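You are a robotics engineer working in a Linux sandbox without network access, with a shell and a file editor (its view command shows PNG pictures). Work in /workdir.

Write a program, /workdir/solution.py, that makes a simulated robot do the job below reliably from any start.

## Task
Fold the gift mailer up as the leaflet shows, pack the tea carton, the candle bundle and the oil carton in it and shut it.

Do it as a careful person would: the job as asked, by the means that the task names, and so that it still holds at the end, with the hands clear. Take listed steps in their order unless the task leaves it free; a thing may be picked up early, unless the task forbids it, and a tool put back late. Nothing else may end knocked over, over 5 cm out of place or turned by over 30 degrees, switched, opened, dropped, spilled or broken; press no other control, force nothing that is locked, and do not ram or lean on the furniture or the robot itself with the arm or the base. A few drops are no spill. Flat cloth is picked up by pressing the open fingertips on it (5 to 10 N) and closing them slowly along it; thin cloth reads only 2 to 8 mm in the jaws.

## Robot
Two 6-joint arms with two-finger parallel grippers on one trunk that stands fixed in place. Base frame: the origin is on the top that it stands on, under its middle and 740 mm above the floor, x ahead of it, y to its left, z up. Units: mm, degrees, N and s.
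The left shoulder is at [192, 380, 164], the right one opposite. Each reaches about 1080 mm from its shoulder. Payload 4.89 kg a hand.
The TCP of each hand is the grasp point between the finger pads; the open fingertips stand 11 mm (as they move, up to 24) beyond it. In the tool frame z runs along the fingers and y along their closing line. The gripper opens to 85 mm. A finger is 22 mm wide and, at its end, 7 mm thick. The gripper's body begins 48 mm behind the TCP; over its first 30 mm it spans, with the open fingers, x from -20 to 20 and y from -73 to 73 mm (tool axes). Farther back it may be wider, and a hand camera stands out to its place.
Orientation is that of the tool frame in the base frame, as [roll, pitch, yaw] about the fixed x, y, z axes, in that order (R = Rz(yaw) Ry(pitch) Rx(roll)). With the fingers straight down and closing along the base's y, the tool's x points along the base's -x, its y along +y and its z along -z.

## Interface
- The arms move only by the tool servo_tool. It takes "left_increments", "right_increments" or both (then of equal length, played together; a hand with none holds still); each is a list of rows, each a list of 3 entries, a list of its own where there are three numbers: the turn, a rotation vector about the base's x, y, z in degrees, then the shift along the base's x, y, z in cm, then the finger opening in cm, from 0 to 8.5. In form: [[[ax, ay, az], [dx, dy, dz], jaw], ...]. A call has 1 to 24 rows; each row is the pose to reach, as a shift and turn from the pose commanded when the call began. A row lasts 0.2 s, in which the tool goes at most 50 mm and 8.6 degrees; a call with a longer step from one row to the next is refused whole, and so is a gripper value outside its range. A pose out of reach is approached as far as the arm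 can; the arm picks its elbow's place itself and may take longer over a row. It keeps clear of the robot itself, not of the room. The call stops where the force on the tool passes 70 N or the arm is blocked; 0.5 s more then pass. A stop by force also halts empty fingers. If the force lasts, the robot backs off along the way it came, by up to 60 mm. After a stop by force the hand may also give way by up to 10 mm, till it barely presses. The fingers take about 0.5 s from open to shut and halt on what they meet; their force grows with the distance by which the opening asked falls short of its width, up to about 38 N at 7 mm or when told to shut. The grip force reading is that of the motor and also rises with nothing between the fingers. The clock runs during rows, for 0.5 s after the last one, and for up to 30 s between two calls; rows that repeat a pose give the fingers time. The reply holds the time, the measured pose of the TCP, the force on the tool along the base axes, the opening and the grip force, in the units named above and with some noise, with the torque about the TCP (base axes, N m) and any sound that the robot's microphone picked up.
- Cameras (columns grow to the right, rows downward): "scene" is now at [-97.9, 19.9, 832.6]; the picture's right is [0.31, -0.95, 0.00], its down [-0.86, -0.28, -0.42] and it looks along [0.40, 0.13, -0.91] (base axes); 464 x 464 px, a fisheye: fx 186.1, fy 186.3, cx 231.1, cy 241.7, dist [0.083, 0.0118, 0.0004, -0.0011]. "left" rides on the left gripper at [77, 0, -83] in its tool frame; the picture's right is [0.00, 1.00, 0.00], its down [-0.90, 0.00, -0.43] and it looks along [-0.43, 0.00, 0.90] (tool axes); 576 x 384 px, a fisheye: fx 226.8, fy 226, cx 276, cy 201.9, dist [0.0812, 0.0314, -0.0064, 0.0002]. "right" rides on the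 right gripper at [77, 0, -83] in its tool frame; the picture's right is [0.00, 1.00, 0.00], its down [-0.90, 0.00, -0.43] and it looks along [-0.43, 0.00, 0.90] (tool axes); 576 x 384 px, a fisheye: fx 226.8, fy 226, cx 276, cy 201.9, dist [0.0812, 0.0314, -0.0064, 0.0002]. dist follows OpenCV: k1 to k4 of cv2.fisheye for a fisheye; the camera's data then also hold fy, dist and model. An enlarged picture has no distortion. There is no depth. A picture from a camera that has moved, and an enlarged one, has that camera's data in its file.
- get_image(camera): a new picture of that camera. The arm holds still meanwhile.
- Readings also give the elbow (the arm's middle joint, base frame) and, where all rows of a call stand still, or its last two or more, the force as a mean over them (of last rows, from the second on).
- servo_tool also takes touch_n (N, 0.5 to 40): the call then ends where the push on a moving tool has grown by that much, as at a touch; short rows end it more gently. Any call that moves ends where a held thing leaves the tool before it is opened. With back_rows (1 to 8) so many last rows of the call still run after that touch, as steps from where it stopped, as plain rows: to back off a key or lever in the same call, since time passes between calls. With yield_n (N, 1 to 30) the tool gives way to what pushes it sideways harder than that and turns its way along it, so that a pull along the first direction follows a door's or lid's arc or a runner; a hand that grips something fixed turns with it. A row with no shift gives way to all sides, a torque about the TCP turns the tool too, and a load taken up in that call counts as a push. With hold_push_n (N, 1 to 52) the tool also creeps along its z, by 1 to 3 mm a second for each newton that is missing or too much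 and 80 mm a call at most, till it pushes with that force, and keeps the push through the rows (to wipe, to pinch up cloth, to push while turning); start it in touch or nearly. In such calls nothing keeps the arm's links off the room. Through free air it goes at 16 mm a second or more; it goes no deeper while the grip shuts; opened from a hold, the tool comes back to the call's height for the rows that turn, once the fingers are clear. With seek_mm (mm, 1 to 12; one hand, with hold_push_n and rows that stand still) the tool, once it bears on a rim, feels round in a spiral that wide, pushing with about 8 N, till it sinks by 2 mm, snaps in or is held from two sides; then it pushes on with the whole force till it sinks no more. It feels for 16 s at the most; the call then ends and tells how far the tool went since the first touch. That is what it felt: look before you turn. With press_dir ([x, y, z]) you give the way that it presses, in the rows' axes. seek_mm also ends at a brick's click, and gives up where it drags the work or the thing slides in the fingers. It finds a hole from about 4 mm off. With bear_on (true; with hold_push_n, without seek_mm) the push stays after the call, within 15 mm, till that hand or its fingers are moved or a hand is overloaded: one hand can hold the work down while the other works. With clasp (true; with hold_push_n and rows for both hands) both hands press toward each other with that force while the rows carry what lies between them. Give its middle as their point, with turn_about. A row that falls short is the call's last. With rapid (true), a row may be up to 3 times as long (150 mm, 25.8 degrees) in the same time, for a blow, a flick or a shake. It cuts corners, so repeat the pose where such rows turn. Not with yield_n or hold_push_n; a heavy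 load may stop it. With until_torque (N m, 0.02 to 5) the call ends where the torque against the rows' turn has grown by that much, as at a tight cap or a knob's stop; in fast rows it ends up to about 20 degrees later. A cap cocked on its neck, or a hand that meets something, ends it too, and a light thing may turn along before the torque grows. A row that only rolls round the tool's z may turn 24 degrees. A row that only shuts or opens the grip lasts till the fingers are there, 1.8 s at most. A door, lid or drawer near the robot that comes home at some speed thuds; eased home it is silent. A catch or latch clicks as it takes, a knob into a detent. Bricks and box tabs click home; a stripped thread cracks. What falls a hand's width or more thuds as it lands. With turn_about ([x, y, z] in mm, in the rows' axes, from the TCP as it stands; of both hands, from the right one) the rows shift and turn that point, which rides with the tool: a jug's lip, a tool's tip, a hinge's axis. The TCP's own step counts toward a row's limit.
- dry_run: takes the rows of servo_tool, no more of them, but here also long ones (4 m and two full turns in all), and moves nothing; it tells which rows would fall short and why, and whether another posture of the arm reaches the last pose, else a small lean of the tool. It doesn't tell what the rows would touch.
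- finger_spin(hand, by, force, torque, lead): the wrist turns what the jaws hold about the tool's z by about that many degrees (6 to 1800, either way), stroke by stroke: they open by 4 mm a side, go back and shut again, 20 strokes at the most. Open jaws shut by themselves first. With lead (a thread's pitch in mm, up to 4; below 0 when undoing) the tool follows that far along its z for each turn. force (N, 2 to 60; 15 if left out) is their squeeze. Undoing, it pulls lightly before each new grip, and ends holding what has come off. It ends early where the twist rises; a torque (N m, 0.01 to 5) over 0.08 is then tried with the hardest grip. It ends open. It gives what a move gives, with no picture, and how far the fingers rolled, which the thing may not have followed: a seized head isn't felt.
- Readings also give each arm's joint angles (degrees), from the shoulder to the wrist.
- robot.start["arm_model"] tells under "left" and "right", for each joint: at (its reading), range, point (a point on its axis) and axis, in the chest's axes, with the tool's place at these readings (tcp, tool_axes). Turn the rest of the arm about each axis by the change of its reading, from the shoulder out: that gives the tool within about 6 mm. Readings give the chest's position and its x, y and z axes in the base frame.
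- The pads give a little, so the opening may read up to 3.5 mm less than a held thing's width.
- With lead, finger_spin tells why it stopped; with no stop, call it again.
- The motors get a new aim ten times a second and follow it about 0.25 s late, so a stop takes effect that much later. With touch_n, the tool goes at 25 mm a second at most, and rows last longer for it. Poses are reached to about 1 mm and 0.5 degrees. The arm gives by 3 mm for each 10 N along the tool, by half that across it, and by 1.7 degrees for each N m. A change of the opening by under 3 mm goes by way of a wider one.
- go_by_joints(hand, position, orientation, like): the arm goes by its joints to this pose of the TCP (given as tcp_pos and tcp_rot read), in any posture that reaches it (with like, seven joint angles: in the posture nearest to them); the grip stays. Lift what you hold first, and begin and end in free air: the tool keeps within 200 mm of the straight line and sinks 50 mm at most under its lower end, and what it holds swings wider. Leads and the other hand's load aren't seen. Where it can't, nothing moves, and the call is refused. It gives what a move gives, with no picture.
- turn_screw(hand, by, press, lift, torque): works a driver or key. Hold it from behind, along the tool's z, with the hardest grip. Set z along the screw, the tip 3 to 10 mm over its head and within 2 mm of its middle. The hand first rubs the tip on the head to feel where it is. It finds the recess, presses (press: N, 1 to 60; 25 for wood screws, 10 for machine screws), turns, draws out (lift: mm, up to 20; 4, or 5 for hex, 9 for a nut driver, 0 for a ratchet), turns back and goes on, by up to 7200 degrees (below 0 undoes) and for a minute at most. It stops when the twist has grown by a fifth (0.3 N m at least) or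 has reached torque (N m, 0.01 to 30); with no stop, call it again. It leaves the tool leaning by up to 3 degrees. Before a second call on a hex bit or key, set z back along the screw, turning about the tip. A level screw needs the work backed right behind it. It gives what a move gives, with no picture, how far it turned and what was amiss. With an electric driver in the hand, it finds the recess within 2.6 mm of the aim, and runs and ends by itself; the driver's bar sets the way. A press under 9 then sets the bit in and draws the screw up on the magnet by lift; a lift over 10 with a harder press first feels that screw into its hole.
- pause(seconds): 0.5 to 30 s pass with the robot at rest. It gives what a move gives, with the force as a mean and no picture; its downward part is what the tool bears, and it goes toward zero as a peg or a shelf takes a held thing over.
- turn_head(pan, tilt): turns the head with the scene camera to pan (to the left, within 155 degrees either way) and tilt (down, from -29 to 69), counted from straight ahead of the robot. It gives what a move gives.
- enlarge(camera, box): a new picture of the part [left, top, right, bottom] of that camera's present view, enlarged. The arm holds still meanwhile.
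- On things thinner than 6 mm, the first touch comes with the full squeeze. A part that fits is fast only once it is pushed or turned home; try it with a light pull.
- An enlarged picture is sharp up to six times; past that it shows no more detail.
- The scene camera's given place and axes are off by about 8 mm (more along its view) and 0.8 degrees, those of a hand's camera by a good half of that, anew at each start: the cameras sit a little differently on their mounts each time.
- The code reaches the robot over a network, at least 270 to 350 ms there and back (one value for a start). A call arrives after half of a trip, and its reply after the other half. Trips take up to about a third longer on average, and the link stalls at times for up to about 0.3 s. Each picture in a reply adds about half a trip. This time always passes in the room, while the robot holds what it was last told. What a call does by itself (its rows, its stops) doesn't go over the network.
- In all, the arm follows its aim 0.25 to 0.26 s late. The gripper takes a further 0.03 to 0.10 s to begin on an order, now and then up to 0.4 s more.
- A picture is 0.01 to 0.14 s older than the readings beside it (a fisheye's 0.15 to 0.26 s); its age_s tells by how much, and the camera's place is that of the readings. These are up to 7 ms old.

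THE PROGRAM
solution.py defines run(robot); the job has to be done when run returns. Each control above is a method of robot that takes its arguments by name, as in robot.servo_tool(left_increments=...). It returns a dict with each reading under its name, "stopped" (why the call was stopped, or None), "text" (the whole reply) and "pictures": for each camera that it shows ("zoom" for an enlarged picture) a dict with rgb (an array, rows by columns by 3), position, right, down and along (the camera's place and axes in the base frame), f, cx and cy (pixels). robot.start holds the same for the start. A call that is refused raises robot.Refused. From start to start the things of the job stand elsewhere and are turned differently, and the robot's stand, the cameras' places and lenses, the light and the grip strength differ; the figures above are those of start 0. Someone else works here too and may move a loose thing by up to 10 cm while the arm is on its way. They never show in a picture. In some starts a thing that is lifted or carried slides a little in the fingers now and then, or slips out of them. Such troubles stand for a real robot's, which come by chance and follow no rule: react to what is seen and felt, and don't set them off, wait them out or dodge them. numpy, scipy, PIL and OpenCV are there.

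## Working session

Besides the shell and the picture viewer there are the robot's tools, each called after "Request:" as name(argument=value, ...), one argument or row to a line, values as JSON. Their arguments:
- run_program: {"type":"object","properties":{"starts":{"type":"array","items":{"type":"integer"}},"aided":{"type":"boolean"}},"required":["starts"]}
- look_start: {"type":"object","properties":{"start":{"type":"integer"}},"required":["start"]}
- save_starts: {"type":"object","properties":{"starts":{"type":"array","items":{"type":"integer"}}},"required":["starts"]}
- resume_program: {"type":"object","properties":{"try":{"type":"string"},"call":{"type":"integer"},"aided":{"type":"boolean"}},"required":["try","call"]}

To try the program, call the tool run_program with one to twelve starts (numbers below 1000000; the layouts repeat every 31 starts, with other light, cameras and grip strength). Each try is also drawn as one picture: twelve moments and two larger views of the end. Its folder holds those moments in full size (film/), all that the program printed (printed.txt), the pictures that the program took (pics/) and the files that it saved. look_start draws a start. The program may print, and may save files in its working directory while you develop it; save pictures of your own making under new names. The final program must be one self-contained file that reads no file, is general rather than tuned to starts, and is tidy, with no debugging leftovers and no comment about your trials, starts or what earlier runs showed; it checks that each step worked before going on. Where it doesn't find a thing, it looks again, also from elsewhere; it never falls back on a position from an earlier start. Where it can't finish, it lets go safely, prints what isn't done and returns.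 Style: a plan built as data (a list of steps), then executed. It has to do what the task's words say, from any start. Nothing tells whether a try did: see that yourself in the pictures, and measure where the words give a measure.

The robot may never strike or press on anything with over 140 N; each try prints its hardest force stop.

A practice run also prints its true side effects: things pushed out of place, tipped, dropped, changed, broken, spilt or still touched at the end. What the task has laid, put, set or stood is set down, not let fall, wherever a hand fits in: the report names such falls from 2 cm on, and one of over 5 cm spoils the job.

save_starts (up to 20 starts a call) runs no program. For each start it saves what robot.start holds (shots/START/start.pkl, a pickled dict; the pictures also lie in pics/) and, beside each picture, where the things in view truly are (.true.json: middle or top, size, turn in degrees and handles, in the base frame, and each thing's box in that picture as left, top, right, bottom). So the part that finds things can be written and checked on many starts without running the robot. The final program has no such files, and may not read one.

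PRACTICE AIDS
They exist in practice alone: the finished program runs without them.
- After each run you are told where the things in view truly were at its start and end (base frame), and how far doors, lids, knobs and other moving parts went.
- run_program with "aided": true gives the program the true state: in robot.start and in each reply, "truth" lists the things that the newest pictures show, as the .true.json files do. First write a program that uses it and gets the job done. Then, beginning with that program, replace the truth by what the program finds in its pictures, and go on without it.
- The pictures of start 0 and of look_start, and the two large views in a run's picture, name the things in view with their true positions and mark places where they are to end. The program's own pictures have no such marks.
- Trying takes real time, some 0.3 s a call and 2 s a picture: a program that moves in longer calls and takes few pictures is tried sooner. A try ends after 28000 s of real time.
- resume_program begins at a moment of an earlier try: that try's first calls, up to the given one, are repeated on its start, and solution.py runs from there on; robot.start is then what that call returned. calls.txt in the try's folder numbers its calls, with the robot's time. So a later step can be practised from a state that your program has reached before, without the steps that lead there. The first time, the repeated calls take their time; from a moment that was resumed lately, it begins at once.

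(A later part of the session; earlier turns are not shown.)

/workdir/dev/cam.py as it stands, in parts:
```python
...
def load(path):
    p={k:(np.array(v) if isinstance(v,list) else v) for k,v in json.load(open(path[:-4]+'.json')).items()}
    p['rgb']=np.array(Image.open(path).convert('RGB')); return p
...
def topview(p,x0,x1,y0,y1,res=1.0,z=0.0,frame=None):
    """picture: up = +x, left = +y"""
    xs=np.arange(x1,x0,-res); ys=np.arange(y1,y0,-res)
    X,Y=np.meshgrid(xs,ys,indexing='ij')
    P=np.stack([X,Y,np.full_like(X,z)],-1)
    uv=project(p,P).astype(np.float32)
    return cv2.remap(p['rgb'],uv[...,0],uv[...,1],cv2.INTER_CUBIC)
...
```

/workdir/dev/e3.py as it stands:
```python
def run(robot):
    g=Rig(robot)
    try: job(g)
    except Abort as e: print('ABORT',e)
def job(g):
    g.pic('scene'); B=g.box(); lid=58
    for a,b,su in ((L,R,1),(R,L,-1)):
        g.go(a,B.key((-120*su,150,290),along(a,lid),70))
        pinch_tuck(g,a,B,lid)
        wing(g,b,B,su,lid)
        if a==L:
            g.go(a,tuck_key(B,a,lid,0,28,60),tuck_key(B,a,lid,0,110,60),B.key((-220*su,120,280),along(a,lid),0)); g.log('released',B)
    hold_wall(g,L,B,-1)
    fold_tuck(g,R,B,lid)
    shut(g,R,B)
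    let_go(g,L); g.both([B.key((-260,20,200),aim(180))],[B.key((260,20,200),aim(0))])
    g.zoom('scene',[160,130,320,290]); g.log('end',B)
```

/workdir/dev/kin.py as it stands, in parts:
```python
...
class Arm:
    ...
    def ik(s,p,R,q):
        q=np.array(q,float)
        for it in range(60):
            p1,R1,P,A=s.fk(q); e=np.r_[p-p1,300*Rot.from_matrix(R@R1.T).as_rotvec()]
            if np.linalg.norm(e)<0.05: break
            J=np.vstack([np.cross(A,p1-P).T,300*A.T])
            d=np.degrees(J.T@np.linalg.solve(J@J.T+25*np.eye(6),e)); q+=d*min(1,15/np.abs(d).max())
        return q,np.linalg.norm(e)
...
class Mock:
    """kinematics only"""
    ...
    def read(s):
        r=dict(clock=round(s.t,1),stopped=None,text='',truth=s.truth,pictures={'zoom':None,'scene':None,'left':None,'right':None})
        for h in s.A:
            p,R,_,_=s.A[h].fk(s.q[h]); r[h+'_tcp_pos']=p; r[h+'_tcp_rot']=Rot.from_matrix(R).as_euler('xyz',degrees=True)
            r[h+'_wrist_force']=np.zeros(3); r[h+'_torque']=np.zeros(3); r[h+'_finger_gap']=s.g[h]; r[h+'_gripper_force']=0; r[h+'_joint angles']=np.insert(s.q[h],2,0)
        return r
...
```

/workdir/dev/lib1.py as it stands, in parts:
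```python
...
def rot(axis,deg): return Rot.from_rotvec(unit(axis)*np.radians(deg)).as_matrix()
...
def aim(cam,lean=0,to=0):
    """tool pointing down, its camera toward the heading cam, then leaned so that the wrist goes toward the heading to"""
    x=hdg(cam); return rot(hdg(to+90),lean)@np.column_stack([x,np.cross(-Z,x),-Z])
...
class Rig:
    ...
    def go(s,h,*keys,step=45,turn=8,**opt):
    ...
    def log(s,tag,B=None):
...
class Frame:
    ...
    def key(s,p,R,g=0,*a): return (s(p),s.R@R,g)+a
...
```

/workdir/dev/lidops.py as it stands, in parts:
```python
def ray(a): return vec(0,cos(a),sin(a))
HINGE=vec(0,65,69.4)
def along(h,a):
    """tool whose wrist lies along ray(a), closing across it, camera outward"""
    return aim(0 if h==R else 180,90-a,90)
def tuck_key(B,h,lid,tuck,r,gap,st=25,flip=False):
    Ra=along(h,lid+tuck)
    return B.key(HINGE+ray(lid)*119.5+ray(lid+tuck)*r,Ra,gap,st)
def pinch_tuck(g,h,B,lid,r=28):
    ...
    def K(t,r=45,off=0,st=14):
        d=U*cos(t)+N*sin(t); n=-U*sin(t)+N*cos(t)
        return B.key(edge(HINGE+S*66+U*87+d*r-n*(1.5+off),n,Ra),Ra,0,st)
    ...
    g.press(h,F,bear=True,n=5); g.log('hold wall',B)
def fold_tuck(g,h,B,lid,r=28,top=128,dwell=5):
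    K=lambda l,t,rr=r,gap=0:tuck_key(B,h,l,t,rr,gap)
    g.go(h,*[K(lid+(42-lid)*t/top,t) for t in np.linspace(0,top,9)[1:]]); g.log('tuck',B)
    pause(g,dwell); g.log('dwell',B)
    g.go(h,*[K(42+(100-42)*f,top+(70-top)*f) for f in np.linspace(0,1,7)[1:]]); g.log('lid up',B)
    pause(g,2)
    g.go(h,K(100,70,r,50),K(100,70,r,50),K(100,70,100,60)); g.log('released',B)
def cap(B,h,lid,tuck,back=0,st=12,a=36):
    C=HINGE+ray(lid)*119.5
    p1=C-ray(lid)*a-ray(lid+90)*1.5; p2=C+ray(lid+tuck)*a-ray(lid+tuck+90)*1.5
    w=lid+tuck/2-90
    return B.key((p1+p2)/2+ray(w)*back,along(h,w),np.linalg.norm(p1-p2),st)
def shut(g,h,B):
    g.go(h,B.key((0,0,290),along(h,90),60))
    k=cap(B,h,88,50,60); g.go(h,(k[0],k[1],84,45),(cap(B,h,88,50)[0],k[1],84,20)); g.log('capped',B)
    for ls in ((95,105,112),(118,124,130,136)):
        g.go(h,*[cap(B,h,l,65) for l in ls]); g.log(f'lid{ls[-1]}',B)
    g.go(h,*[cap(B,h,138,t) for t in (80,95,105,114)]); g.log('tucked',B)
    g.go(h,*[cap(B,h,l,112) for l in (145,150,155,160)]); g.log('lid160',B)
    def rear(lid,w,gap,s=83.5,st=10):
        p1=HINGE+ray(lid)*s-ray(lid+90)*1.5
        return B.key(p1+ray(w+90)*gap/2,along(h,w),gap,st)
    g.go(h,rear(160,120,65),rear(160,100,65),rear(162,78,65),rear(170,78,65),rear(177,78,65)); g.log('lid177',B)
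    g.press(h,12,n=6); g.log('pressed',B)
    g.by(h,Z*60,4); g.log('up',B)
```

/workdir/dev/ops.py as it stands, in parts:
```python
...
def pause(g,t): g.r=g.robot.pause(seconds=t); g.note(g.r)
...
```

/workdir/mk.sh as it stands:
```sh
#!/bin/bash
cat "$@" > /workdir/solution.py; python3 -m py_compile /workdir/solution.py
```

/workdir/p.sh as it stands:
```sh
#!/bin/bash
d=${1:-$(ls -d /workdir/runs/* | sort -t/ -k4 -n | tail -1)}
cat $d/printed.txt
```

```bash
cd /workdir; cat > mock.py <<'EOF'
import sys; sys.path.insert(0,'/workdir/dev'); sys.path.insert(0,'/workdir')
from kin import *
import solution
x,y,yaw=[float(a) for a in sys.argv[1:4]] if len(sys.argv)>3 else (300,-43,110)
q={'left':[-73.1,-9,109.5,100.6,90,-73.1],'right':[39.4,19.9,68.7,88.6,90,39.5]}
if 'park' in sys.argv:
    for h,s in (('left',1),('right',-1)):
        q[h]=Arm(h).ik(np.array([330,260*s,220.]),solution.aim(180),[0,0,130,130,90,0])[0]
m=Mock(q,[dict(name='gift mailer',centre=[x,y,2],yaw=yaw,tilt=0)])
solution.run(m); print({h:np.round(m.q[h]).tolist() for h in m.q})
EOF
python3 - <<'EOF'
s=open('/workdir/dev/lidops.py').read()
s=s.replace("""    Ra=along(h,lid+tuck)
    return B.key(HINGE+ray(lid)*119.5+ray(lid+tuck)*r,Ra,gap,st)""","""    Ra=rot(ray(lid+tuck+90),SK*(1 if h==L else -1))@along(h,lid+tuck)
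    return B.key(HINGE+ray(lid)*119.5+ray(lid+tuck)*28-Ra[:,2]*(r-28),Ra,gap,st)""")
s=s.replace("def ray(a)","SK=15\ndef ray(a)")
s=s.replace("top=128,dwell=5","top=125,dwell=5").replace("(42-lid)","(30-lid)").replace("K(42+(100-42)*f,top+(70-top)*f)","K(30+(75-30)*f,top+(70-top)*f)").replace("    pause(g,2)\n","").replace("K(100,70,r,50),K(100,70,r,50),K(100,70,100,60)","K(75,70,r,50),K(75,70,r,70),K(75,70,85,70)")
a=s.index("    g.go(h,B.key((0,0,290)"); b=s.index("    g.go(h,*[cap(B,h,138,t)")
s=s[:a]+"""    def rear(lid,w,gap,s=83.5,st=12):
        p1=HINGE+ray(lid)*s-ray(lid+90)*1.5
        return B.key(p1+ray(w+90)*(gap/2+3.5*(w>lid-45)*0)+ray(w-90)*0,along(h,w),gap,st)
    g.go(h,B.key((30,20,290),along(h,100),0),B.key((0,200,260),along(h,70),0),rear(40,45,0,130,30),rear(45,45,0,95,30)); g.log('behind lid',B)
    g.go(h,*[rear(l,45+(l-45)*0.15,0,95) for l in (60,75,90,105,115)]); g.log('lid115',B)
    g.go(h,rear(122,58,0,88),rear(128,62,0)); g.log('lid128',B)
    g.go(h,rear(134,68,68)); g.log('lid134',B)
"""+s[b:]
a=s.rindex("    def rear("); b=s.index("    g.go(h,rear(160,120")
s=s[:a]+s[b:]
open('/workdir/dev/lidops.py','w').write(s)
EOF
./mk.sh dev/lib1.py dev/ops.py dev/lidops.py dev/e3.py; python3 mock.py 310 -23 -87 park| grep '!!\|ABORT'; python3 -c "
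import solution as s
print(s.tuck_key(s.Frame((0,0),0),'right',58,0,28,0)[1].round(2))"
```

```text
[[ 0.97 -0.   -0.26]
 [-0.14 -0.85 -0.51]
 [-0.22  0.53 -0.82]]
```

Request:
resume_program(
  try="043_start0",
  call=164,
  aided=true,
)

```text
start 0: the program ran to its end; ended at 553 s after 34 calls; force stops 0; side effects: none; picture: runs/044_start0/film.png
truly, at the start (base frame, mm): gift mailer middle [206.0, 221.0, 2.0], turned 106.0 degrees; tea carton middle [333.0, 618.0, 18.0], turned -91.0 degrees; gift mailer inside top [202.0, 220.0, 3.0], turned 106.0 degrees; candle bundle middle [173.0, 625.0, 18.0], turned -96.0 degrees; oil carton middle [253.0, 622.0, 20.0], turned -91.0 degrees; order board middle [248.0, 622.0, 4.0], turned -93.0 degrees; gift mailer left front ear middle [330.0, 128.0, 2.0], turned to -0.0 degrees (shut 90.0, open 0.0); gift mailer left inner wall middle [262.0, 22.0, 2.0], turned to 0.0 degrees (shut 90.0, open 0.0); gift mailer left wall top middle [252.0, 57.0, 2.0], turned to 0.0 degrees (shut 90.0, open 0.0); gift mailer left outer wall middle [242.0, 93.0, 2.0], turned to 0.0 degrees (shut 90.0, open 0.0); gift mailer front wall middle [297.0, 247.0, 2.0], turned to 0.0 degrees (shut 90.0, open 0.0)
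truly, at the end (base frame, mm): gift mailer middle [302.0, -26.0, 2.0], turned -91.0 degrees; tea carton middle [333.0, 618.0, 18.0], turned -91.0 degrees; candle bundle middle [173.0, 625.0, 18.0], turned -96.0 degrees; oil carton middle [253.0, 622.0, 20.0], turned -91.0 degrees; gift mailer right wall top middle [301.0, -121.0, 70.0], turned to 79.8 degrees (shut 90.0, open 0.0); gift mailer left wall top middle [303.0, 69.0, 70.0], turned to 81.5 degrees (shut 90.0, open 0.0); gift mailer right outer wall middle [301.0, -124.0, 36.0], turned to 89.7 degrees (shut 90.0, open 0.0); gift mailer right lid wing middle [302.0, -113.0, 42.0], turned to 89.2 degrees (shut 90.0, open 0.0); gift mailer right inner wall middle [301.0, -117.0, 37.0], turned to 99.5 degrees (shut 90.0, open 0.0); gift mailer left outer wall middle [303.0, 73.0, 36.0], turned to 89.6 degrees (shut 90.0, open 0.0); gift mailer left inner wall middle [303.0, 66.0, 37.0], turned to 97.8 degrees (shut 90.0, open 0.0); gift mailer left front ear middle [266.0, 70.0, 37.0], turned to 89.6 degrees (shut 90.0, open 0.0); gift mailer lid middle [302.0, -26.0, 67.0], turned to 91.0 degrees (shut 90.0, open 0.0); gift mailer back wall middle [363.0, -27.0, 36.0], turned to 91.1 degrees (shut 90.0, open 0.0); gift mailer tuck flap middle [243.0, -25.0, 34.0], turned to 88.4 degrees (shut 90.0, open 0.0); gift mailer front wall middle [237.0, -25.0, 35.0], turned to 83.8 degrees (shut 90.0, open 0.0)
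truly, parts that move: gift mailer left front ear turns from 90 (shut) to 0 (open) degrees: -0 at the start, -0 to 90 on the way, 89.6 at the end; gift mailer left inner wall turns from 90 (shut) to 0 (open) degrees: 0 at the start, 0 to 97.8 on the way, 97.8 at the end; gift mailer left wall top turns from 90 (shut) to 0 (open) degrees: 0 at the start, 0 to 81.8 on the way, 81.5 at the end; gift mailer left outer wall turns from 90 (shut) to 0 (open) degrees: 0 at the start, 0 to 90.4 on the way, 89.6 at the end; gift mailer front wall turns from 90 (shut) to 0 (open) degrees: 0 at the start, 0 to 89.8 on the way, 83.8 at the end; gift mailer right front ear turns from 90 (shut) to 0 (open) degrees: 89.5 at the start, 89.5 to 90.6 on the way, 89.5 at the end; gift mailer left back ear turns from 90 (shut) to 0 (open) degrees: 89.5 at the start, 89.5 to 90 on the way, 89.6 at the end; gift mailer back wall turns from 90 (shut) to 0 (open) degrees: 89.2 at the start, 85.1 to 91.1 on the way, 91.1 at the end
] dwell t=522.4 L:-102.9,-8.6,68.4 F(-0.7,-1.5,14.2) g0 R:0.1,143.5,142.5 F(0.3,1.6,3.6) g3 | 309,-23,2 y-87 t0 BW=85 FW=90 LBE=90 LFE=90 LIW=98 LLWG=88 LOW=90 LWT=82 L=-54 RLWG=88 TF=124
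[21] lid up t=524.6 L:-103.1,-8.7,68.4 F(-5.1,-0.9,15.9) g0 R:-0.3,73.5,200.4 F(3.0,1.1,0.4) g3 | 309,-23,2 y-87 t0 BW=88 FW=90 LBE=90 LFE=90 LIW=98 LLWG=88 LOW=90 LWT=82 L=-15 RLWG=88 TF=72
[22] released t=526.9 L:-102.9,-8.7,68.4 F(-3.2,-0.2,15.2) g0 R:14.1,26.9,231.5 F(0.3,-0.8,0.1) g70 | 309,-23,2 y-87 t0 BW=88 FW=90 LBE=90 LFE=90 LIW=98 LLWG=88 LOW=90 LWT=82 L=-28 RLWG=88 TF=72
[23] behind lid t=531.3 L:-102.9,-8.7,68.4 F(-2.0,-0.5,14.7) g0 R:0.2,133.5,136.3 F(0.5,0.5,-0.9) g0 | 309,-23,2 y-87 t0 BW=88 FW=90 LBE=90 LFE=90 LIW=98 LLWG=88 LOW=90 LWT=82 L=-28 RLWG=88 TF=72
[24] lid115 t=535.0 L:-102.9,-8.7,68.4 F(-3.0,-0.2,14.8) g0 R:-0.7,27.2,155.8 F(-0.2,1.4,-0.1) g0 | 309,-23,2 y-87 t0 BW=89 FW=90 LBE=90 LFE=90 LIW=98 LLWG=88 LOW=90 LWT=82 L=25 RLWG=88 TF=72
[25] lid128 t=536.5 L:-102.8,-8.6,68.4 F(-1.8,-1.3,16.3) g0 R:-0.7,16.2,136.9 F(-1.1,0.9,0.2) g0 | 309,-23,2 y-87 t0 BW=91 FW=90 LBE=90 LFE=90 LIW=98 LLWG=88 LOW=90 LWT=82 L=34 RLWG=88 TF=72
[26] lid134 t=538.1 L:-102.1,-8.7,68.5 F(-0.1,-1.1,15.1) g0 R:-0.9,-22.5,143.4 F(-0.2,1.9,0.4) g69 | 304,-25,2 y-90 t0 BW=91 FW=90 LBE=90 LFE=90 LIW=98 LLWG=88 LOW=90 LWT=82 L=36 RLWG=88 TF=73
[27] tucked t=540.2 L:-102.3,-8.7,68.5 F(0.7,-0.4,14.0) g0 R:-0.7,-16.4,122.4 F(0.9,-1.5,3.7) g40 | 304,-25,2 y-90 t0 BW=91 FW=90 LBE=90 LFE=90 LIW=98 LLWG=88 LOW=90 LWT=82 L=41 RLWG=88 TF=126
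[28] lid160 t=541.9 L:-102.3,-8.7,68.5 F(-1.1,0.3,13.8) g0 R:-0.7,-30.3,88.0 F(-2.7,-2.5,2.8) g42 | 304,-25,2 y-90 t0 FW=90 LBE=90 LFE=90 LIW=98 LLWG=89 LOW=90 LWT=82 L=65 RFE=90 RLWG=89 TF=126
[29] lid177 t=544.6 L:-102.3,-8.8,68.4 F(-0.7,-1.2,14.6) g0 R:0.3,-49.6,84.7 F(-1.0,0.3,2.1) g66 | 302,-26,2 y-91 t0 FW=84 LBE=90 LFE=90 LIW=98 LLWG=89 LOW=90 LWT=82 L=83 RFE=90 RLWG=89 TF=94
[30] pressed t=546.7 L:-102.3,-8.8,68.3 F(-0.1,-0.4,14.5) g0 R:0.2,-48.9,74.6 F(0.2,1.3,4.7) g66 | 302,-26,2 y-91 t0 FW=84 LBE=90 LFE=90 LIW=98 LLWG=89 LOW=90 LWT=82 L=91 RFE=90 RLWG=89 TF=88
[31] up t=548.3 L:-102.3,-8.8,68.3 F(-1.2,0.3,14.4) g0 R:1.3,-49.4,134.1 F(-0.8,0.0,-0.4) g65 | 302,-26,2 y-91 t0 BW=91 FW=84 LBE=90 LFE=90 LIW=98 LLWG=89 LOW=90 LWT=82 L=91 RLWG=89 TF=88
[34] end t=552.5 L:-259.5,19.1,199.4 F(-0.1,0.3,0.3) g0 R:256.8,17.9,198.1 F(0.6,-0.6,-0.7) g0 | 302,-26,2 y-91 t0 LBE=90 LFE=90 LIW=98 LLWG=89 LOW=90 LWT=82 RBE=90 RIW=100 RLWG=89 ROW=90 RWT=80
```

```bash
cd /workdir; ./p.sh | cut -c1-260 | sed 's/ LBE=90//; s/ LFE=90//; s/ LOW=90//; s/ LWT=82//; s/ LIW=98//; s/ RBE=90//; s/ RFE=90//; s/ RIW=100//; s/ ROW=90//; s/ RWT=80//'
```

```text
[3] tuck pinched t=458.6 L:-0.6,144.2,192.8 F(0.4,-0.3,-0.3) g3 R:258.4,1.0,198.9 F(1.0,-0.4,-0.6) g0 | 309,-23,2 y-87 t0 BW=86 L=-29 RLWG=-1 TF=1
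[5] wing80 t=465.6 L:-0.6,143.6,193.2 F(-1.1,-1.2,-1.0) g3 R:106.6,55.1,143.3 F(0.7,0.6,-1.1) g0 | 307,-21,3 y-88 t1 BW=86 FW=90 L=-31 RLWG=74 TF=2
[6] wing t=468.3 L:-0.4,143.9,193.2 F(-0.4,0.8,0.0) g3 R:47.4,69.8,141.7 F(0.4,-1.1,0.0) g0 | 310,-22,2 y-87 t0 BW=86 FW=90 L=-28 RLWG=150
[7] dwell t=474.2 L:-0.4,143.9,193.2 F(-1.2,0.8,0.4) g3 R:47.6,69.8,141.7 F(1.4,-1.3,0.2) g0 | 310,-22,2 y-87 t0 BW=86 FW=90 L=-28 RLWG=150
[8] off t=477.2 L:-0.2,143.8,193.3 F(0.3,0.4,0.6) g3 R:221.4,30.4,169.1 F(0.4,-0.1,0.2) g0 | 310,-23,2 y-87 t0 BW=86 L=-28 RLWG=88
[9] released t=480.3 L:-218.4,116.9,283.0 F(0.6,0.4,0.0) g0 R:221.4,30.5,169.8 F(-0.5,0.9,-0.4) g0 | 310,-23,2 y-87 t0 BW=86 FW=90 L=-28 RLWG=88
[11] tuck pinched t=487.3 L:-218.3,117.0,282.9 F(-0.6,0.6,0.4) g0 R:0.3,142.0,194.1 F(0.0,0.6,0.9) g3 | 309,-23,2 y-87 t0 BW=86 L=-28 RLWG=88
[13] wing80 t=495.3 L:-106.1,56.8,142.3 F(-1.0,0.1,0.3) g0 R:0.2,141.8,194.0 F(0.4,-1.2,0.5) g3 | 306,-25,2 y-86 t1 BW=86 FW=90 LLWG=74 L=-30 RLWG=88 TF=1
[14] wing t=497.9 L:-47.3,68.5,142.0 F(-1.0,-0.7,0.6) g0 R:0.1,142.3,194.2 F(1.7,0.4,-0.3) g2 | 308,-24,2 y-87 t0 BW=86 FW=90 LLWG=151 L=-28 RLWG=88
[15] dwell t=503.8 L:-47.5,68.5,142.0 F(-1.1,-1.3,0.8) g0 R:-0.1,142.3,194.1 F(1.3,0.4,-0.8) g2 | 308,-24,2 y-87 t0 BW=86 FW=90 LLWG=151 L=-28 RLWG=88
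[16] off t=506.9 L:-220.7,29.3,169.0 F(0.1,0.9,1.0) g0 R:-0.3,142.1,194.2 F(-0.1,-0.3,-0.9) g2 | 308,-23,2 y-87 t0 BW=86 LLWG=88 L=-28 RLWG=88
[18] hold wall t=512.4 L:-102.7,-9.5,68.6 F(-0.1,-3.1,15.9) g0 R:-0.2,142.1,194.3 F(0.3,0.8,-0.6) g2 | 309,-23,2 y-87 t0 BW=86 FW=90 LLWG=88 L=-28 RLWG=88
[19] tuck t=516.5 L:-102.9,-8.6,68.4 F(-0.6,-1.6,15.8) g0 R:0.2,143.5,142.5 F(0.8,1.8,3.1) g3 | 309,-23,2 y-87 t0 BW=85 FW=90 LLWG=88 L=-54 RLWG=88 TF=124
[20] dwell t=522.4 L:-102.9,-8.6,68.4 F(-0.7,-1.5,14.2) g0 R:0.1,143.5,142.5 F(0.3,1.6,3.6) g3 | 309,-23,2 y-87 t0 BW=85 FW=90 LLWG=88 L=-54 RLWG=88 TF=124
[21] lid up t=524.6 L:-103.1,-8.7,68.4 F(-5.1,-0.9,15.9) g0 R:-0.3,73.5,200.4 F(3.0,1.1,0.4) g3 | 309,-23,2 y-87 t0 BW=88 FW=90 LLWG=88 L=-15 RLWG=88 TF=72
[22] released t=526.9 L:-102.9,-8.7,68.4 F(-3.2,-0.2,15.2) g0 R:14.1,26.9,231.5 F(0.3,-0.8,0.1) g70 | 309,-23,2 y-87 t0 BW=88 FW=90 LLWG=88 L=-28 RLWG=88 TF=72
[23] behind lid t=531.3 L:-102.9,-8.7,68.4 F(-2.0,-0.5,14.7) g0 R:0.2,133.5,136.3 F(0.5,0.5,-0.9) g0 | 309,-23,2 y-87 t0 BW=88 FW=90 LLWG=88 L=-28 RLWG=88 TF=72
[24] lid115 t=535.0 L:-102.9,-8.7,68.4 F(-3.0,-0.2,14.8) g0 R:-0.7,27.2,155.8 F(-0.2,1.4,-0.1) g0 | 309,-23,2 y-87 t0 BW=89 FW=90 LLWG=88 L=25 RLWG=88 TF=72
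[25] lid128 t=536.5 L:-102.8,-8.6,68.4 F(-1.8,-1.3,16.3) g0 R:-0.7,16.2,136.9 F(-1.1,0.9,0.2) g0 | 309,-23,2 y-87 t0 BW=91 FW=90 LLWG=88 L=34 RLWG=88 TF=72
[26] lid134 t=538.1 L:-102.1,-8.7,68.5 F(-0.1,-1.1,15.1) g0 R:-0.9,-22.5,143.4 F(-0.2,1.9,0.4) g69 | 304,-25,2 y-90 t0 BW=91 FW=90 LLWG=88 L=36 RLWG=88 TF=73
[27] tucked t=540.2 L:-102.3,-8.7,68.5 F(0.7,-0.4,14.0) g0 R:-0.7,-16.4,122.4 F(0.9,-1.5,3.7) g40 | 304,-25,2 y-90 t0 BW=91 FW=90 LLWG=88 L=41 RLWG=88 TF=126
[28] lid160 t=541.9 L:-102.3,-8.7,68.5 F(-1.1,0.3,13.8) g0 R:-0.7,-30.3,88.0 F(-2.7,-2.5,2.8) g42 | 304,-25,2 y-90 t0 FW=90 LLWG=89 L=65 RLWG=89 TF=126
[29] lid177 t=544.6 L:-102.3,-8.8,68.4 F(-0.7,-1.2,14.6) g0 R:0.3,-49.6,84.7 F(-1.0,0.3,2.1) g66 | 302,-26,2 y-91 t0 FW=84 LLWG=89 L=83 RLWG=89 TF=94
[30] pressed t=546.7 L:-102.3,-8.8,68.3 F(-0.1,-0.4,14.5) g0 R:0.2,-48.9,74.6 F(0.2,1.3,4.7) g66 | 302,-26,2 y-91 t0 FW=84 LLWG=89 L=91 RLWG=89 TF=88
[31] up t=548.3 L:-102.3,-8.8,68.3 F(-1.2,0.3,14.4) g0 R:1.3,-49.4,134.1 F(-0.8,0.0,-0.4) g65 | 302,-26,2 y-91 t0 BW=91 FW=84 LLWG=89 L=91 RLWG=89 TF=88
[34] end t=552.5 L:-259.5,19.1,199.4 F(-0.1,0.3,0.3) g0 R:256.8,17.9,198.1 F(0.6,-0.6,-0.7) g0 | 302,-26,2 y-91 t0 LLWG=89 RLWG=89
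```

View /workdir/runs/044_start0/film.png

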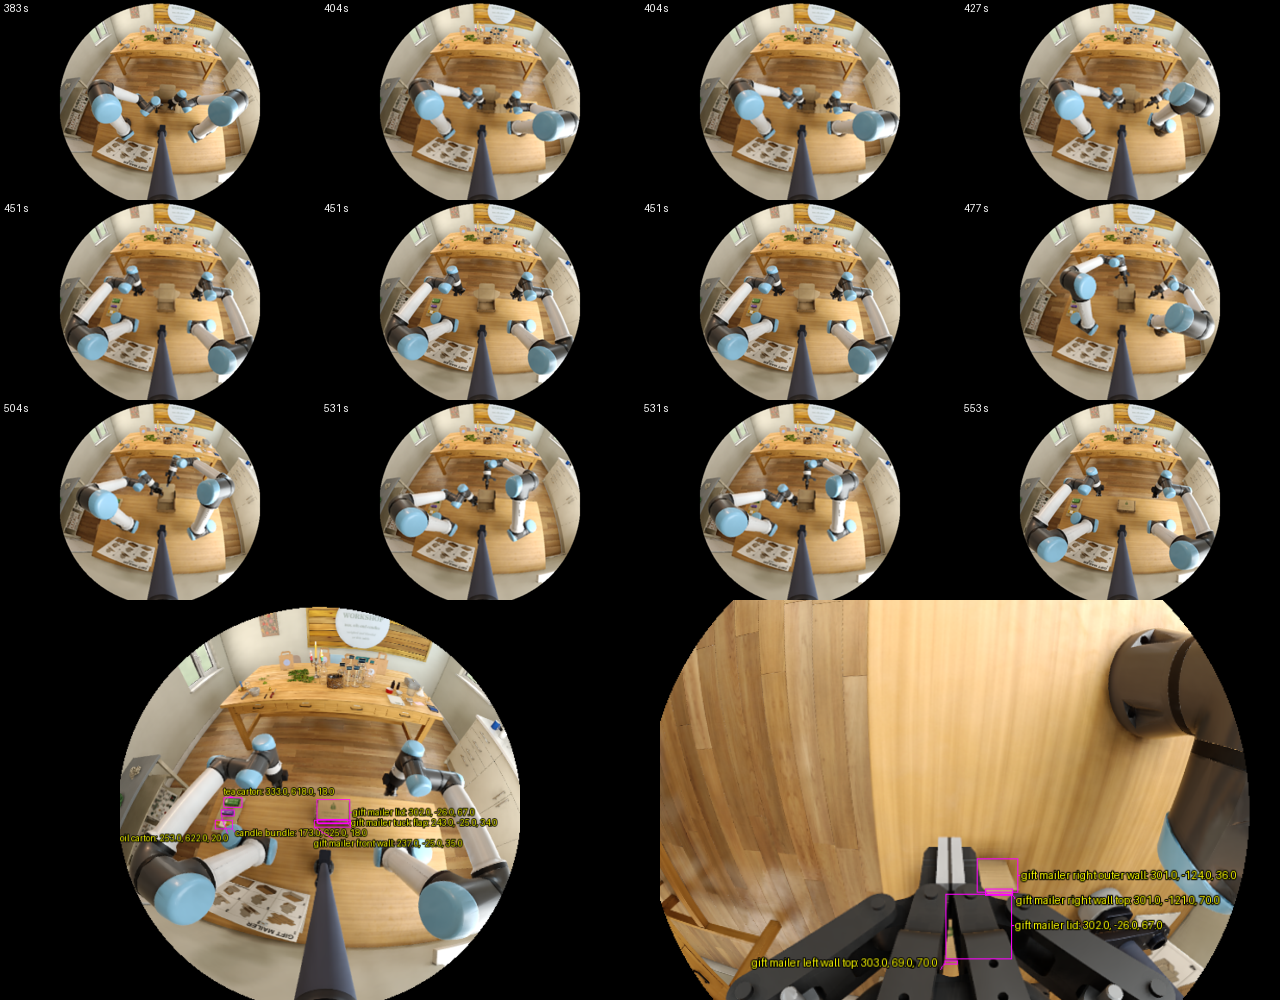

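```bash
cd /workdir; cat dev/cam.py; cat lay.py; cat sheet.py; python3 lay.py; cat shots/3/pics/000_scene.json; echo; python3 - <<'EOF'
import json
t=json.load(open('/workdir/shots/3/pics/000_scene.true.json'))
for o in (t if isinstance(t,list) else t['things']): print(o)
EOF
```

```text
import numpy as np, cv2, json, pickle
from PIL import Image
def load(path):
    p={k:(np.array(v) if isinstance(v,list) else v) for k,v in json.load(open(path[:-4]+'.json')).items()}
    p['rgb']=np.array(Image.open(path).convert('RGB')); return p
def project(p,X):
    d=np.asarray(X,float)-p['position']
    x,y,z=d@p['right'],d@p['down'],d@p['along']
    if p.get('model')=='fisheye':
        r=np.hypot(x,y)+1e-9; t=np.arctan2(r,z); k=p['dist']
        s=t*(1+k[0]*t**2+k[1]*t**4+k[2]*t**6+k[3]*t**8)/r
    else: s=1/np.maximum(z,1e-3)
    return np.stack([p['cx']+p['f']*x*s,p['cy']+p.get('fy',p['f'])*y*s],-1)
def topview(p,x0,x1,y0,y1,res=1.0,z=0.0,frame=None):
    """picture: up = +x, left = +y"""
    xs=np.arange(x1,x0,-res); ys=np.arange(y1,y0,-res)
    X,Y=np.meshgrid(xs,ys,indexing='ij')
    P=np.stack([X,Y,np.full_like(X,z)],-1)
    uv=project(p,P).astype(np.float32)
    return cv2.remap(p['rgb'],uv[...,0],uv[...,1],cv2.INTER_CUBIC)
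def boxview(p,c,yaw,u0,u1,v0,v1,res=0.5,z=3.0):
    us=np.arange(u0,u1,res); vs=np.arange(v1,v0,-res)
    U,V=np.meshgrid(us,vs); a=np.radians(yaw)
    P=np.stack([c[0]+U*np.cos(a)-V*np.sin(a),c[1]+U*np.sin(a)+V*np.cos(a),np.full_like(U,z)],-1)
    uv=project(p,P).astype(np.float32)
    return cv2.remap(p['rgb'],uv[...,0],uv[...,1],cv2.INTER_CUBIC)
import json,pickle,glob,numpy as np
for s in list(range(32))+[37,62]:
    st=pickle.load(open(f'shots/{s}/start.pkl','rb'))
    th={}
    for c in('scene','left','right'):
        for t in json.load(open(f'shots/{s}/pics/000_{c}.true.json'))['things']: th[t['name']]=t
    o=f'{s:2d} '
    for n in ('gift mailer','oil carton'):
        if n in th: t=th[n]; o+=f"{n[:4]} {t['centre'][:2]} {t['yaw']} "
    print(o, 'L',st['left_tcp_pos'],'R',st['right_tcp_pos'],st['head pan, tilt'], [n for n in th if not n.startswith('gift mailer') and n not in('tea carton','oil carton','candle bundle','order board')])
import sys,glob
from PIL import Image
fs=sys.argv[2:]; n=len(fs); c=min(n,3 if n<7 else 4); s=1500//max(c,2) if c>2 else 640
ims=[Image.open(f).convert('RGB') for f in fs]
h=max(int(s*i.size[1]/i.size[0]) for i in ims)
W=Image.new('RGB',(c*s,h*((n+c-1)//c)))
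for i,im in enumerate(ims): W.paste(im.resize((s,int(s*im.size[1]/im.size[0])),Image.LANCZOS),((i%c)*s,(i//c)*h))
W.save(sys.argv[1])
 0 gift [206.0, 221.0] 106.0 oil  [253.0, 622.0] -91.0  L [310.0, 782.2, 269.8] R [466.8, 87.8, 330.9] [17.8, 64.9] []
 1 gift [315.0, 292.0] 89.0 oil  [91.0, 677.0] -86.0  L [276.9, 758.0, 258.3] R [388.3, 18.4, 329.6] [45.9, 52.6] []
 2 gift [248.0, 364.0] 109.0 oil  [233.0, 740.0] 77.0  L [350.6, 894.6, 321.5] R [386.0, 42.7, 313.6] [33.7, 48.3] []
 3 gift [272.0, 383.0] 94.0 oil  [188.0, 733.0] 100.0  L [350.2, 897.5, 315.1] R [474.6, 4.3, 332.3] [84.9, 55.7] []
 4 gift [305.0, 256.0] 99.0 oil  [242.0, 677.0] -87.0  L [559.9, 577.6, 234.0] R [653.4, -282.1, 234.1] [39.7, 50.3] []
 5 gift [247.0, 394.0] 96.0 oil  [240.0, 724.0] 86.0  L [207.6, 920.0, 298.0] R [473.9, 29.3, 244.9] [49.6, 64.9] []
 6 gift [107.0, -189.0] -85.0 oil  [309.0, -548.0] -166.0  L [469.3, -70.9, 269.9] R [361.5, -510.1, 256.6] [-28.2, 68.8] ['mailer leaflet']
 7 gift [329.0, 342.0] 80.0 oil  [257.0, 763.0] -86.0  L [362.7, 481.1, 315.8] R [469.3, 69.3, 261.6] [45.4, 34.2] []
 8 gift [266.0, 335.0] 73.0 oil  [114.0, 735.0] 73.0  L [146.1, 789.8, 314.0] R [473.6, 32.8, 314.2] [83.5, 68.8] []
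 9 gift [332.0, 233.0] 114.0 oil  [314.0, 652.0] 79.0  L [207.8, 916.7, 322.0] R [474.7, 10.7, 272.4] [72.9, 59.2] []
10 gift [245.0, 303.0] 57.0 oil  [279.0, 687.0] -99.0  L [350.4, 896.7, 251.4] R [474.4, 21.7, 246.2] [67.4, 40.9] []
11 gift [256.0, 377.0] 68.0 oil  [148.0, 759.0] -87.0  L [163.4, 803.6, 254.7] R [473.4, 32.7, 263.5] [59.5, 44.8] []
12 gift [326.0, 399.0] 77.0 oil  [243.0, 729.0] -90.0  L [351.1, 887.1, 287.5] R [474.2, 19.4, 310.5] [36.2, 55.7] []
13 gift [272.0, 354.0] 108.0 oil  [208.0, 701.0] 84.0  L [350.2, 896.9, 312.5] R [468.9, 72.7, 234.3] [83.9, 64.5] []
14 gift [270.0, 313.0] 80.0 oil  [155.0, 688.0] -97.0  L [301.1, 774.3, 267.2] R [560.9, 0.0, 244.7] [50.2, 39.2] []
15 gift [310.0, 286.0] 100.0 oil  [64.0, 647.0] 86.0  L [314.8, 787.3, 236.0] R [383.9, 60.4, 318.6] [84.0, 56.2] []
16 gift [251.0, 420.0] 160.0 oil  [109.0, 686.0] -99.0  L [307.7, 780.3, 274.5] R [468.4, 76.4, 261.0] [66.2, 50.4] []
17 gift [300.0, 289.0] 76.0 oil  [138.0, 666.0] -152.0  L [289.8, 765.8, 245.2] R [474.3, 19.2, 307.3] [62.5, 54.2] []
18 gift [258.0, 344.0] 67.0 oil  [136.0, 695.0] 58.0  L [304.9, 776.9, 304.6] R [384.8, 53.0, 303.5] [63.7, 47.6] []
19 gift [234.0, 363.0] 120.0 oil  [246.0, 742.0] 93.0  L [351.1, 887.7, 323.1] R [474.7, 4.7, 283.9] [76.0, 68.8] []
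20 gift [348.0, 237.0] 106.0 oil  [209.0, 641.0] 79.0  L [298.3, 772.4, 263.4] R [466.0, 89.7, 272.5] [28.0, 53.1] []
21 gift [288.0, 266.0] 63.0 oil  [151.0, 686.0] 69.0  L [155.0, 796.6, 330.7] R [474.4, 17.4, 252.0] [51.2, 56.9] []
22 gift [36.0, -175.0] -80.0 oil  [338.0, -442.0] -87.0  L [471.5, -55.5, 283.2] R [141.4, -787.3, 305.8] [-12.4, 66.1] ['mailer leaflet']
23 gift [294.0, 341.0] 76.0 oil  [274.0, 757.0] -85.0  L [351.0, 889.7, 342.6] R [387.7, 23.3, 337.1] [55.6, 52.6] []
24 gift [54.0, -183.0] -101.0 oil  [311.0, -556.0] 86.0  L [383.9, -60.7, 312.3] R [207.7, -915.3, 281.6] [-73.4, 64.8] ['mailer leaflet']
25 gift [260.0, 238.0] 118.0 oil  [180.0, 714.0] -85.0  L [504.8, 616.8, 277.9] R [466.2, 88.4, 270.8] [47.8, 63.8] []
26 gift [266.0, 351.0] 59.0 oil  [240.0, 725.0] 93.0  L [351.1, 890.2, 340.1] R [383.2, 64.6, 334.5] [19.8, 39.2] []
27 gift [200.0, 227.0] 113.0 oil  [203.0, 605.0] 87.0  L [206.7, 924.8, 246.5] R [473.2, 34.1, 310.3] [53.0, 52.1] []
28 gift [290.0, 260.0] 70.0 oil  [293.0, 662.0] 77.0  L [205.8, 930.2, 331.5] R [467.5, 81.6, 262.1] [23.0, 47.1] []
29 gift [198.0, 299.0] -175.0 oil  [280.0, 635.0] 75.0  L [310.6, 782.6, 298.3] R [385.8, 46.7, 315.9] [56.8, 53.4] []
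30 gift [339.0, 263.0] 37.0 oil  [151.0, 711.0] -76.0  L [319.5, 792.5, 272.4] R [384.4, 56.2, 286.4] [43.6, 48.6] []
31 gift [206.0, 221.0] 106.0 oil  [253.0, 622.0] -91.0  L [314.7, 787.2, 310.3] R [388.1, 22.0, 337.2] [52.5, 54.7] []
37 gift [107.0, -189.0] -85.0 oil  [309.0, -548.0] -166.0  L [470.2, -64.1, 252.8] R [207.6, -921.7, 319.6] [-85.0, 62.4] ['mailer leaflet']
62 gift [206.0, 221.0] 106.0 oil  [253.0, 622.0] -91.0  L [313.5, 785.7, 304.6] R [471.3, 57.0, 279.3] [42.7, 48.8] []
{"position": [-153.1, 77.0, 844.1], "right": [0.996, -0.0893, 0.0], "down": [-0.0738, -0.8226, -0.5638], "along": [0.0504, 0.5615, -0.8259], "f": 186.1, "cx": 231.1, "cy": 241.7, "fy": 186.3, "dist": [0.083, 0.0118, 0.0004, -0.0011], "model": "fisheye", "age_s": 0.238}
{'name': 'gift mailer', 'centre': [272.0, 383.0, 2.0], 'size': [196.0, 123.0, 3.0], 'yaw': 94.0, 'tilt': 0, 'foot_top_z': [0.0, 3.0], 'box': [296, 281, 326, 303]}
{'name': 'tea carton', 'centre': [108.0, 722.0, 18.0], 'size': [104.0, 52.0, 19.0], 'yaw': 100.0, 'tilt': 0, 'foot_top_z': [8.0, 27.0], 'box': [258, 222, 272, 239]}
{'name': 'gift mailer inside', 'top': [268.0, 383.0, 3.0], 'size': [152.0, 96.0], 'yaw': 94.0}
{'name': 'candle bundle', 'centre': [267.0, 743.0, 18.0], 'size': [110.0, 40.0, 21.0], 'yaw': 95.0, 'tilt': 0, 'foot_top_z': [8.0, 29.0], 'box': [283, 218, 296, 234]}
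{'name': 'oil carton', 'centre': [188.0, 733.0, 20.0], 'size': [78.0, 27.0, 24.0], 'yaw': 100.0, 'tilt': 0, 'foot_top_z': [8.0, 32.0], 'box': [272, 221, 282, 234]}
{'name': 'order board', 'centre': [192.0, 733.0, 4.0], 'size': [160.0, 260.0, 8.0], 'yaw': 98.0, 'tilt': 0, 'foot_top_z': [0.0, 8.0], 'box': [253, 215, 303, 244]}
{'name': 'gift mailer left inner wall', 'centre': [287.0, 177.0, 2.0], 'handles': [[288.0, 152.0, 2.0]], 'moves': 'turns', 'axis': [-1.0, -0.07, 0.0], 'pivot': [284.0, 211.0, 2.0], 'now': 0.0, 'shut_open': [90.0, 0.0], 'box': [307, 311, 336, 332]}
{'name': 'gift mailer left front ear', 'centre': [375.0, 268.0, 2.0], 'handles': [[372.0, 246.0, 2.0]], 'moves': 'turns', 'axis': [-1.0, -0.07, 0.0], 'pivot': [375.0, 295.0, 2.0], 'now': -0.0, 'shut_open': [90.0, 0.0], 'box': [325, 294, 338, 307]}
{'name': 'gift mailer left wall top', 'centre': [284.0, 214.0, 2.0], 'moves': 'turns', 'axis': [-1.0, -0.07, 0.0], 'pivot': [284.0, 218.0, 2.0], 'now': 0.0, 'shut_open': [90.0, 0.0], 'box': [309, 310, 330, 317]}
{'name': 'gift mailer right inner wall', 'centre': [258.0, 590.0, 2.0], 'handles': [[256.0, 615.0, 2.0]], 'moves': 'turns', 'axis': [1.0, 0.07, 0.0], 'pivot': [260.0, 556.0, 2.0], 'now': 0.0, 'shut_open': [90.0, 0.0], 'box': [283, 242, 305, 254]}
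```

```bash
cd /workdir; cat > dev/tops2.py <<'EOF'
import sys; sys.path.insert(0,'/workdir/dev')
from cam import *
ims=[]
S=[int(a) for a in sys.argv[2:]]
for s in S:
    p=load(f'/workdir/shots/{s}/pics/000_scene.png')
    im=topview(p,-300,700,-900,900,3.6) if s%31 in(6,22,24) else topview(p,-300,700,-700,1100,3.6)
    im=im.copy(); cv2.putText(im,str(s),(5,20),0,0.7,(255,0,0),2); ims.append(im)
while len(ims)%3: ims.append(ims[0]*0)
Image.fromarray(np.vstack([np.hstack(ims[i:i+3]) for i in range(0,len(ims),3)])).save(sys.argv[1])
EOF
python3 dev/tops2.py pics/tA.png 0 1 2 3 4 5 6 7 8 9 10 11 12 13 14; python3 dev/tops2.py pics/tB.png 16 17 18 19 20 21 22 23 24 25 26 27 28 29 30
python3 - <<'EOF'
import json
for s in range(31):
    th={}
    for c in('scene','left','right'):
        for t in json.load(open(f'/workdir/shots/{s}/pics/000_{c}.true.json'))['things']: th[t['name']]=t
    import math
    print(s,' | '.join(f"{n[:3]} {th[n]['centre'][0]:.0f},{th[n]['centre'][1]:.0f} {th[n]['yaw']:.0f} d{math.hypot(th[n]['centre'][0]-60,abs(th[n]['centre'][1])-420):.0f} {th[n]['size'] if s<1 or th[n]['size']!=ref[n] else ''}" for n in ('tea carton','oil carton','candle bundle','order board','gift mailer') if n in th))
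    if s==0: ref={n:th[n].get('size') for n in th}
EOF
```

```text
0 tea 333,618 -91 d337 [104.0, 52.0, 19.0] | oil 253,622 -91 d279 [78.0, 27.0, 24.0] | can 173,625 -96 d234 [110.0, 40.0, 21.0] | ord 248,622 -93 d276 [160.0, 260.0, 8.0] | gif 206,221 106 d247 [196.0, 123.0, 3.0]
1 tea 171,679 -86 d282  | oil 91,677 -86 d259  | can 11,675 -91 d260  | ord 86,677 -88 d258  | gif 315,292 89 d285 
2 tea 156,760 77 d353  | oil 233,740 77 d364  | can 311,719 72 d390  | ord 238,738 75 d364  | gif 248,364 109 d196 
3 tea 108,722 100 d306  | oil 188,733 100 d338  | can 267,743 95 d384  | ord 192,733 98 d340  | gif 272,383 94 d215 
4 tea 322,678 -87 d368  | oil 242,677 -87 d315  | can 162,676 -92 d276  | ord 237,677 -89 d312  | gif 305,256 99 d295 
5 tea 161,732 86 d328  | oil 240,724 86 d353  | can 320,716 81 d394  | ord 245,723 84 d355  | gif 247,394 96 d189 
6 tea 326,-626 -166 d336  | oil 309,-548 -166 d280  | can 292,-470 -171 d237  | ord 308,-543 -168 d277  | gif 107,-189 -85 d236 
7 tea 337,766 -86 d443  | oil 257,763 -86 d396  | can 177,760 -91 d360  | gif 329,342 80 d280 
8 tea 38,762 73 d343  | oil 114,735 73 d320  | can 189,709 68 d316  | ord 118,734 71 d319  | gif 266,335 73 d223 
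9 tea 236,669 79 d305  | oil 314,652 79 d344  | can 392,634 74 d395  | ord 319,651 77 d347  | gif 332,233 114 d330 
10 tea 358,672 -99 d390  | oil 279,687 -99 d345  | can 201,703 -104 d316  | ord 275,688 -101 d344  | gif 245,303 57 d219 
11 tea 228,760 -87 d379  | oil 148,759 -87 d350  | can 68,758 -92 d338  | ord 143,759 -89 d349  | gif 256,377 68 d201 
12 tea 323,726 -90 d403  | oil 243,729 -90 d359  | can 163,732 -95 d329  | ord 238,729 -92 d357  | gif 326,399 77 d267 
13 tea 129,712 84 d300  | oil 208,701 84 d318  | can 287,690 79 d353  | ord 213,700 82 d319  | gif 272,354 108 d222 
14 tea 234,675 -97 d309  | oil 155,688 -97 d284  | can 76,700 -102 d280  | ord 150,689 -99 d284  | gif 270,313 80 d236 
15 tea -16,655 86 d247  | oil 64,647 86 d227  | can 143,639 81 d234  | ord 69,646 84 d226  | gif 310,286 100 d284 
16 tea 187,670 -99 d280  | oil 109,686 -99 d270  | can 30,702 -104 d284  | ord 104,687 -101 d271  | gif 251,420 160 d191 
17 tea 173,595 -152 d208  | oil 138,666 -152 d258  | can 102,738 -157 d321  | ord 135,671 -154 d262  | gif 300,289 76 d273 
18 tea 70,740 58 d320  | oil 136,695 58 d285  | can 202,651 53 d271  | ord 140,693 56 d284  | gif 258,344 67 d212 
19 tea 166,740 93 d337  | oil 246,742 93 d372  | can 326,744 88 d419  | ord 251,742 91 d374  | gif 234,363 120 d183 
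20 tea 131,659 79 d249  | oil 209,641 79 d267  | can 287,624 74 d305  | ord 214,640 77 d269  | gif 348,237 106 d341 
21 tea 78,717 69 d298  | oil 151,686 69 d281  | can 225,655 64 d287  | ord 156,684 67 d281  | gif 288,266 63 d275 
22 tea 418,-441 -87 d359  | oil 338,-442 -87 d279  | can 258,-443 -92 d199  | gif 36,-175 -80 d246 
23 tea 354,761 -85 d450  | oil 274,757 -85 d399  | can 194,752 -90 d358  | ord 269,757 -87 d397  | gif 294,341 76 d247 
24 tea 232,-547 86 d214  | oil 311,-556 86 d285  | can 391,-565 81 d361  | gif 54,-183 -101 d237 
25 tea 260,718 -85 d359  | oil 180,714 -85 d318  | can 100,710 -90 d293  | ord 175,714 -87 d316  | gif 260,238 118 d270 
26 tea 160,724 93 d320  | oil 240,725 93 d354  | can 320,726 88 d402  | ord 245,725 91 d357  | gif 266,351 59 d217 
27 tea 123,613 87 d203  | oil 203,605 87 d234  | can 283,598 82 d285  | ord 208,605 85 d237  | gif 200,227 113 d238 
28 tea 216,682 77 d305  | oil 293,662 77 d336  | can 370,641 72 d381  | ord 298,660 75 d338  | gif 290,260 70 d280 
29 tea 204,659 75 d279  | oil 280,635 75 d308  | can 357,612 70 d354  | ord 285,634 73 d311  | gif 198,299 -175 d184 
30 tea 229,727 -76 d350  | oil 151,711 -76 d305  | can 73,694 -81 d274  | ord 146,710 -78 d302  | gif 339,263 37 d320 
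```

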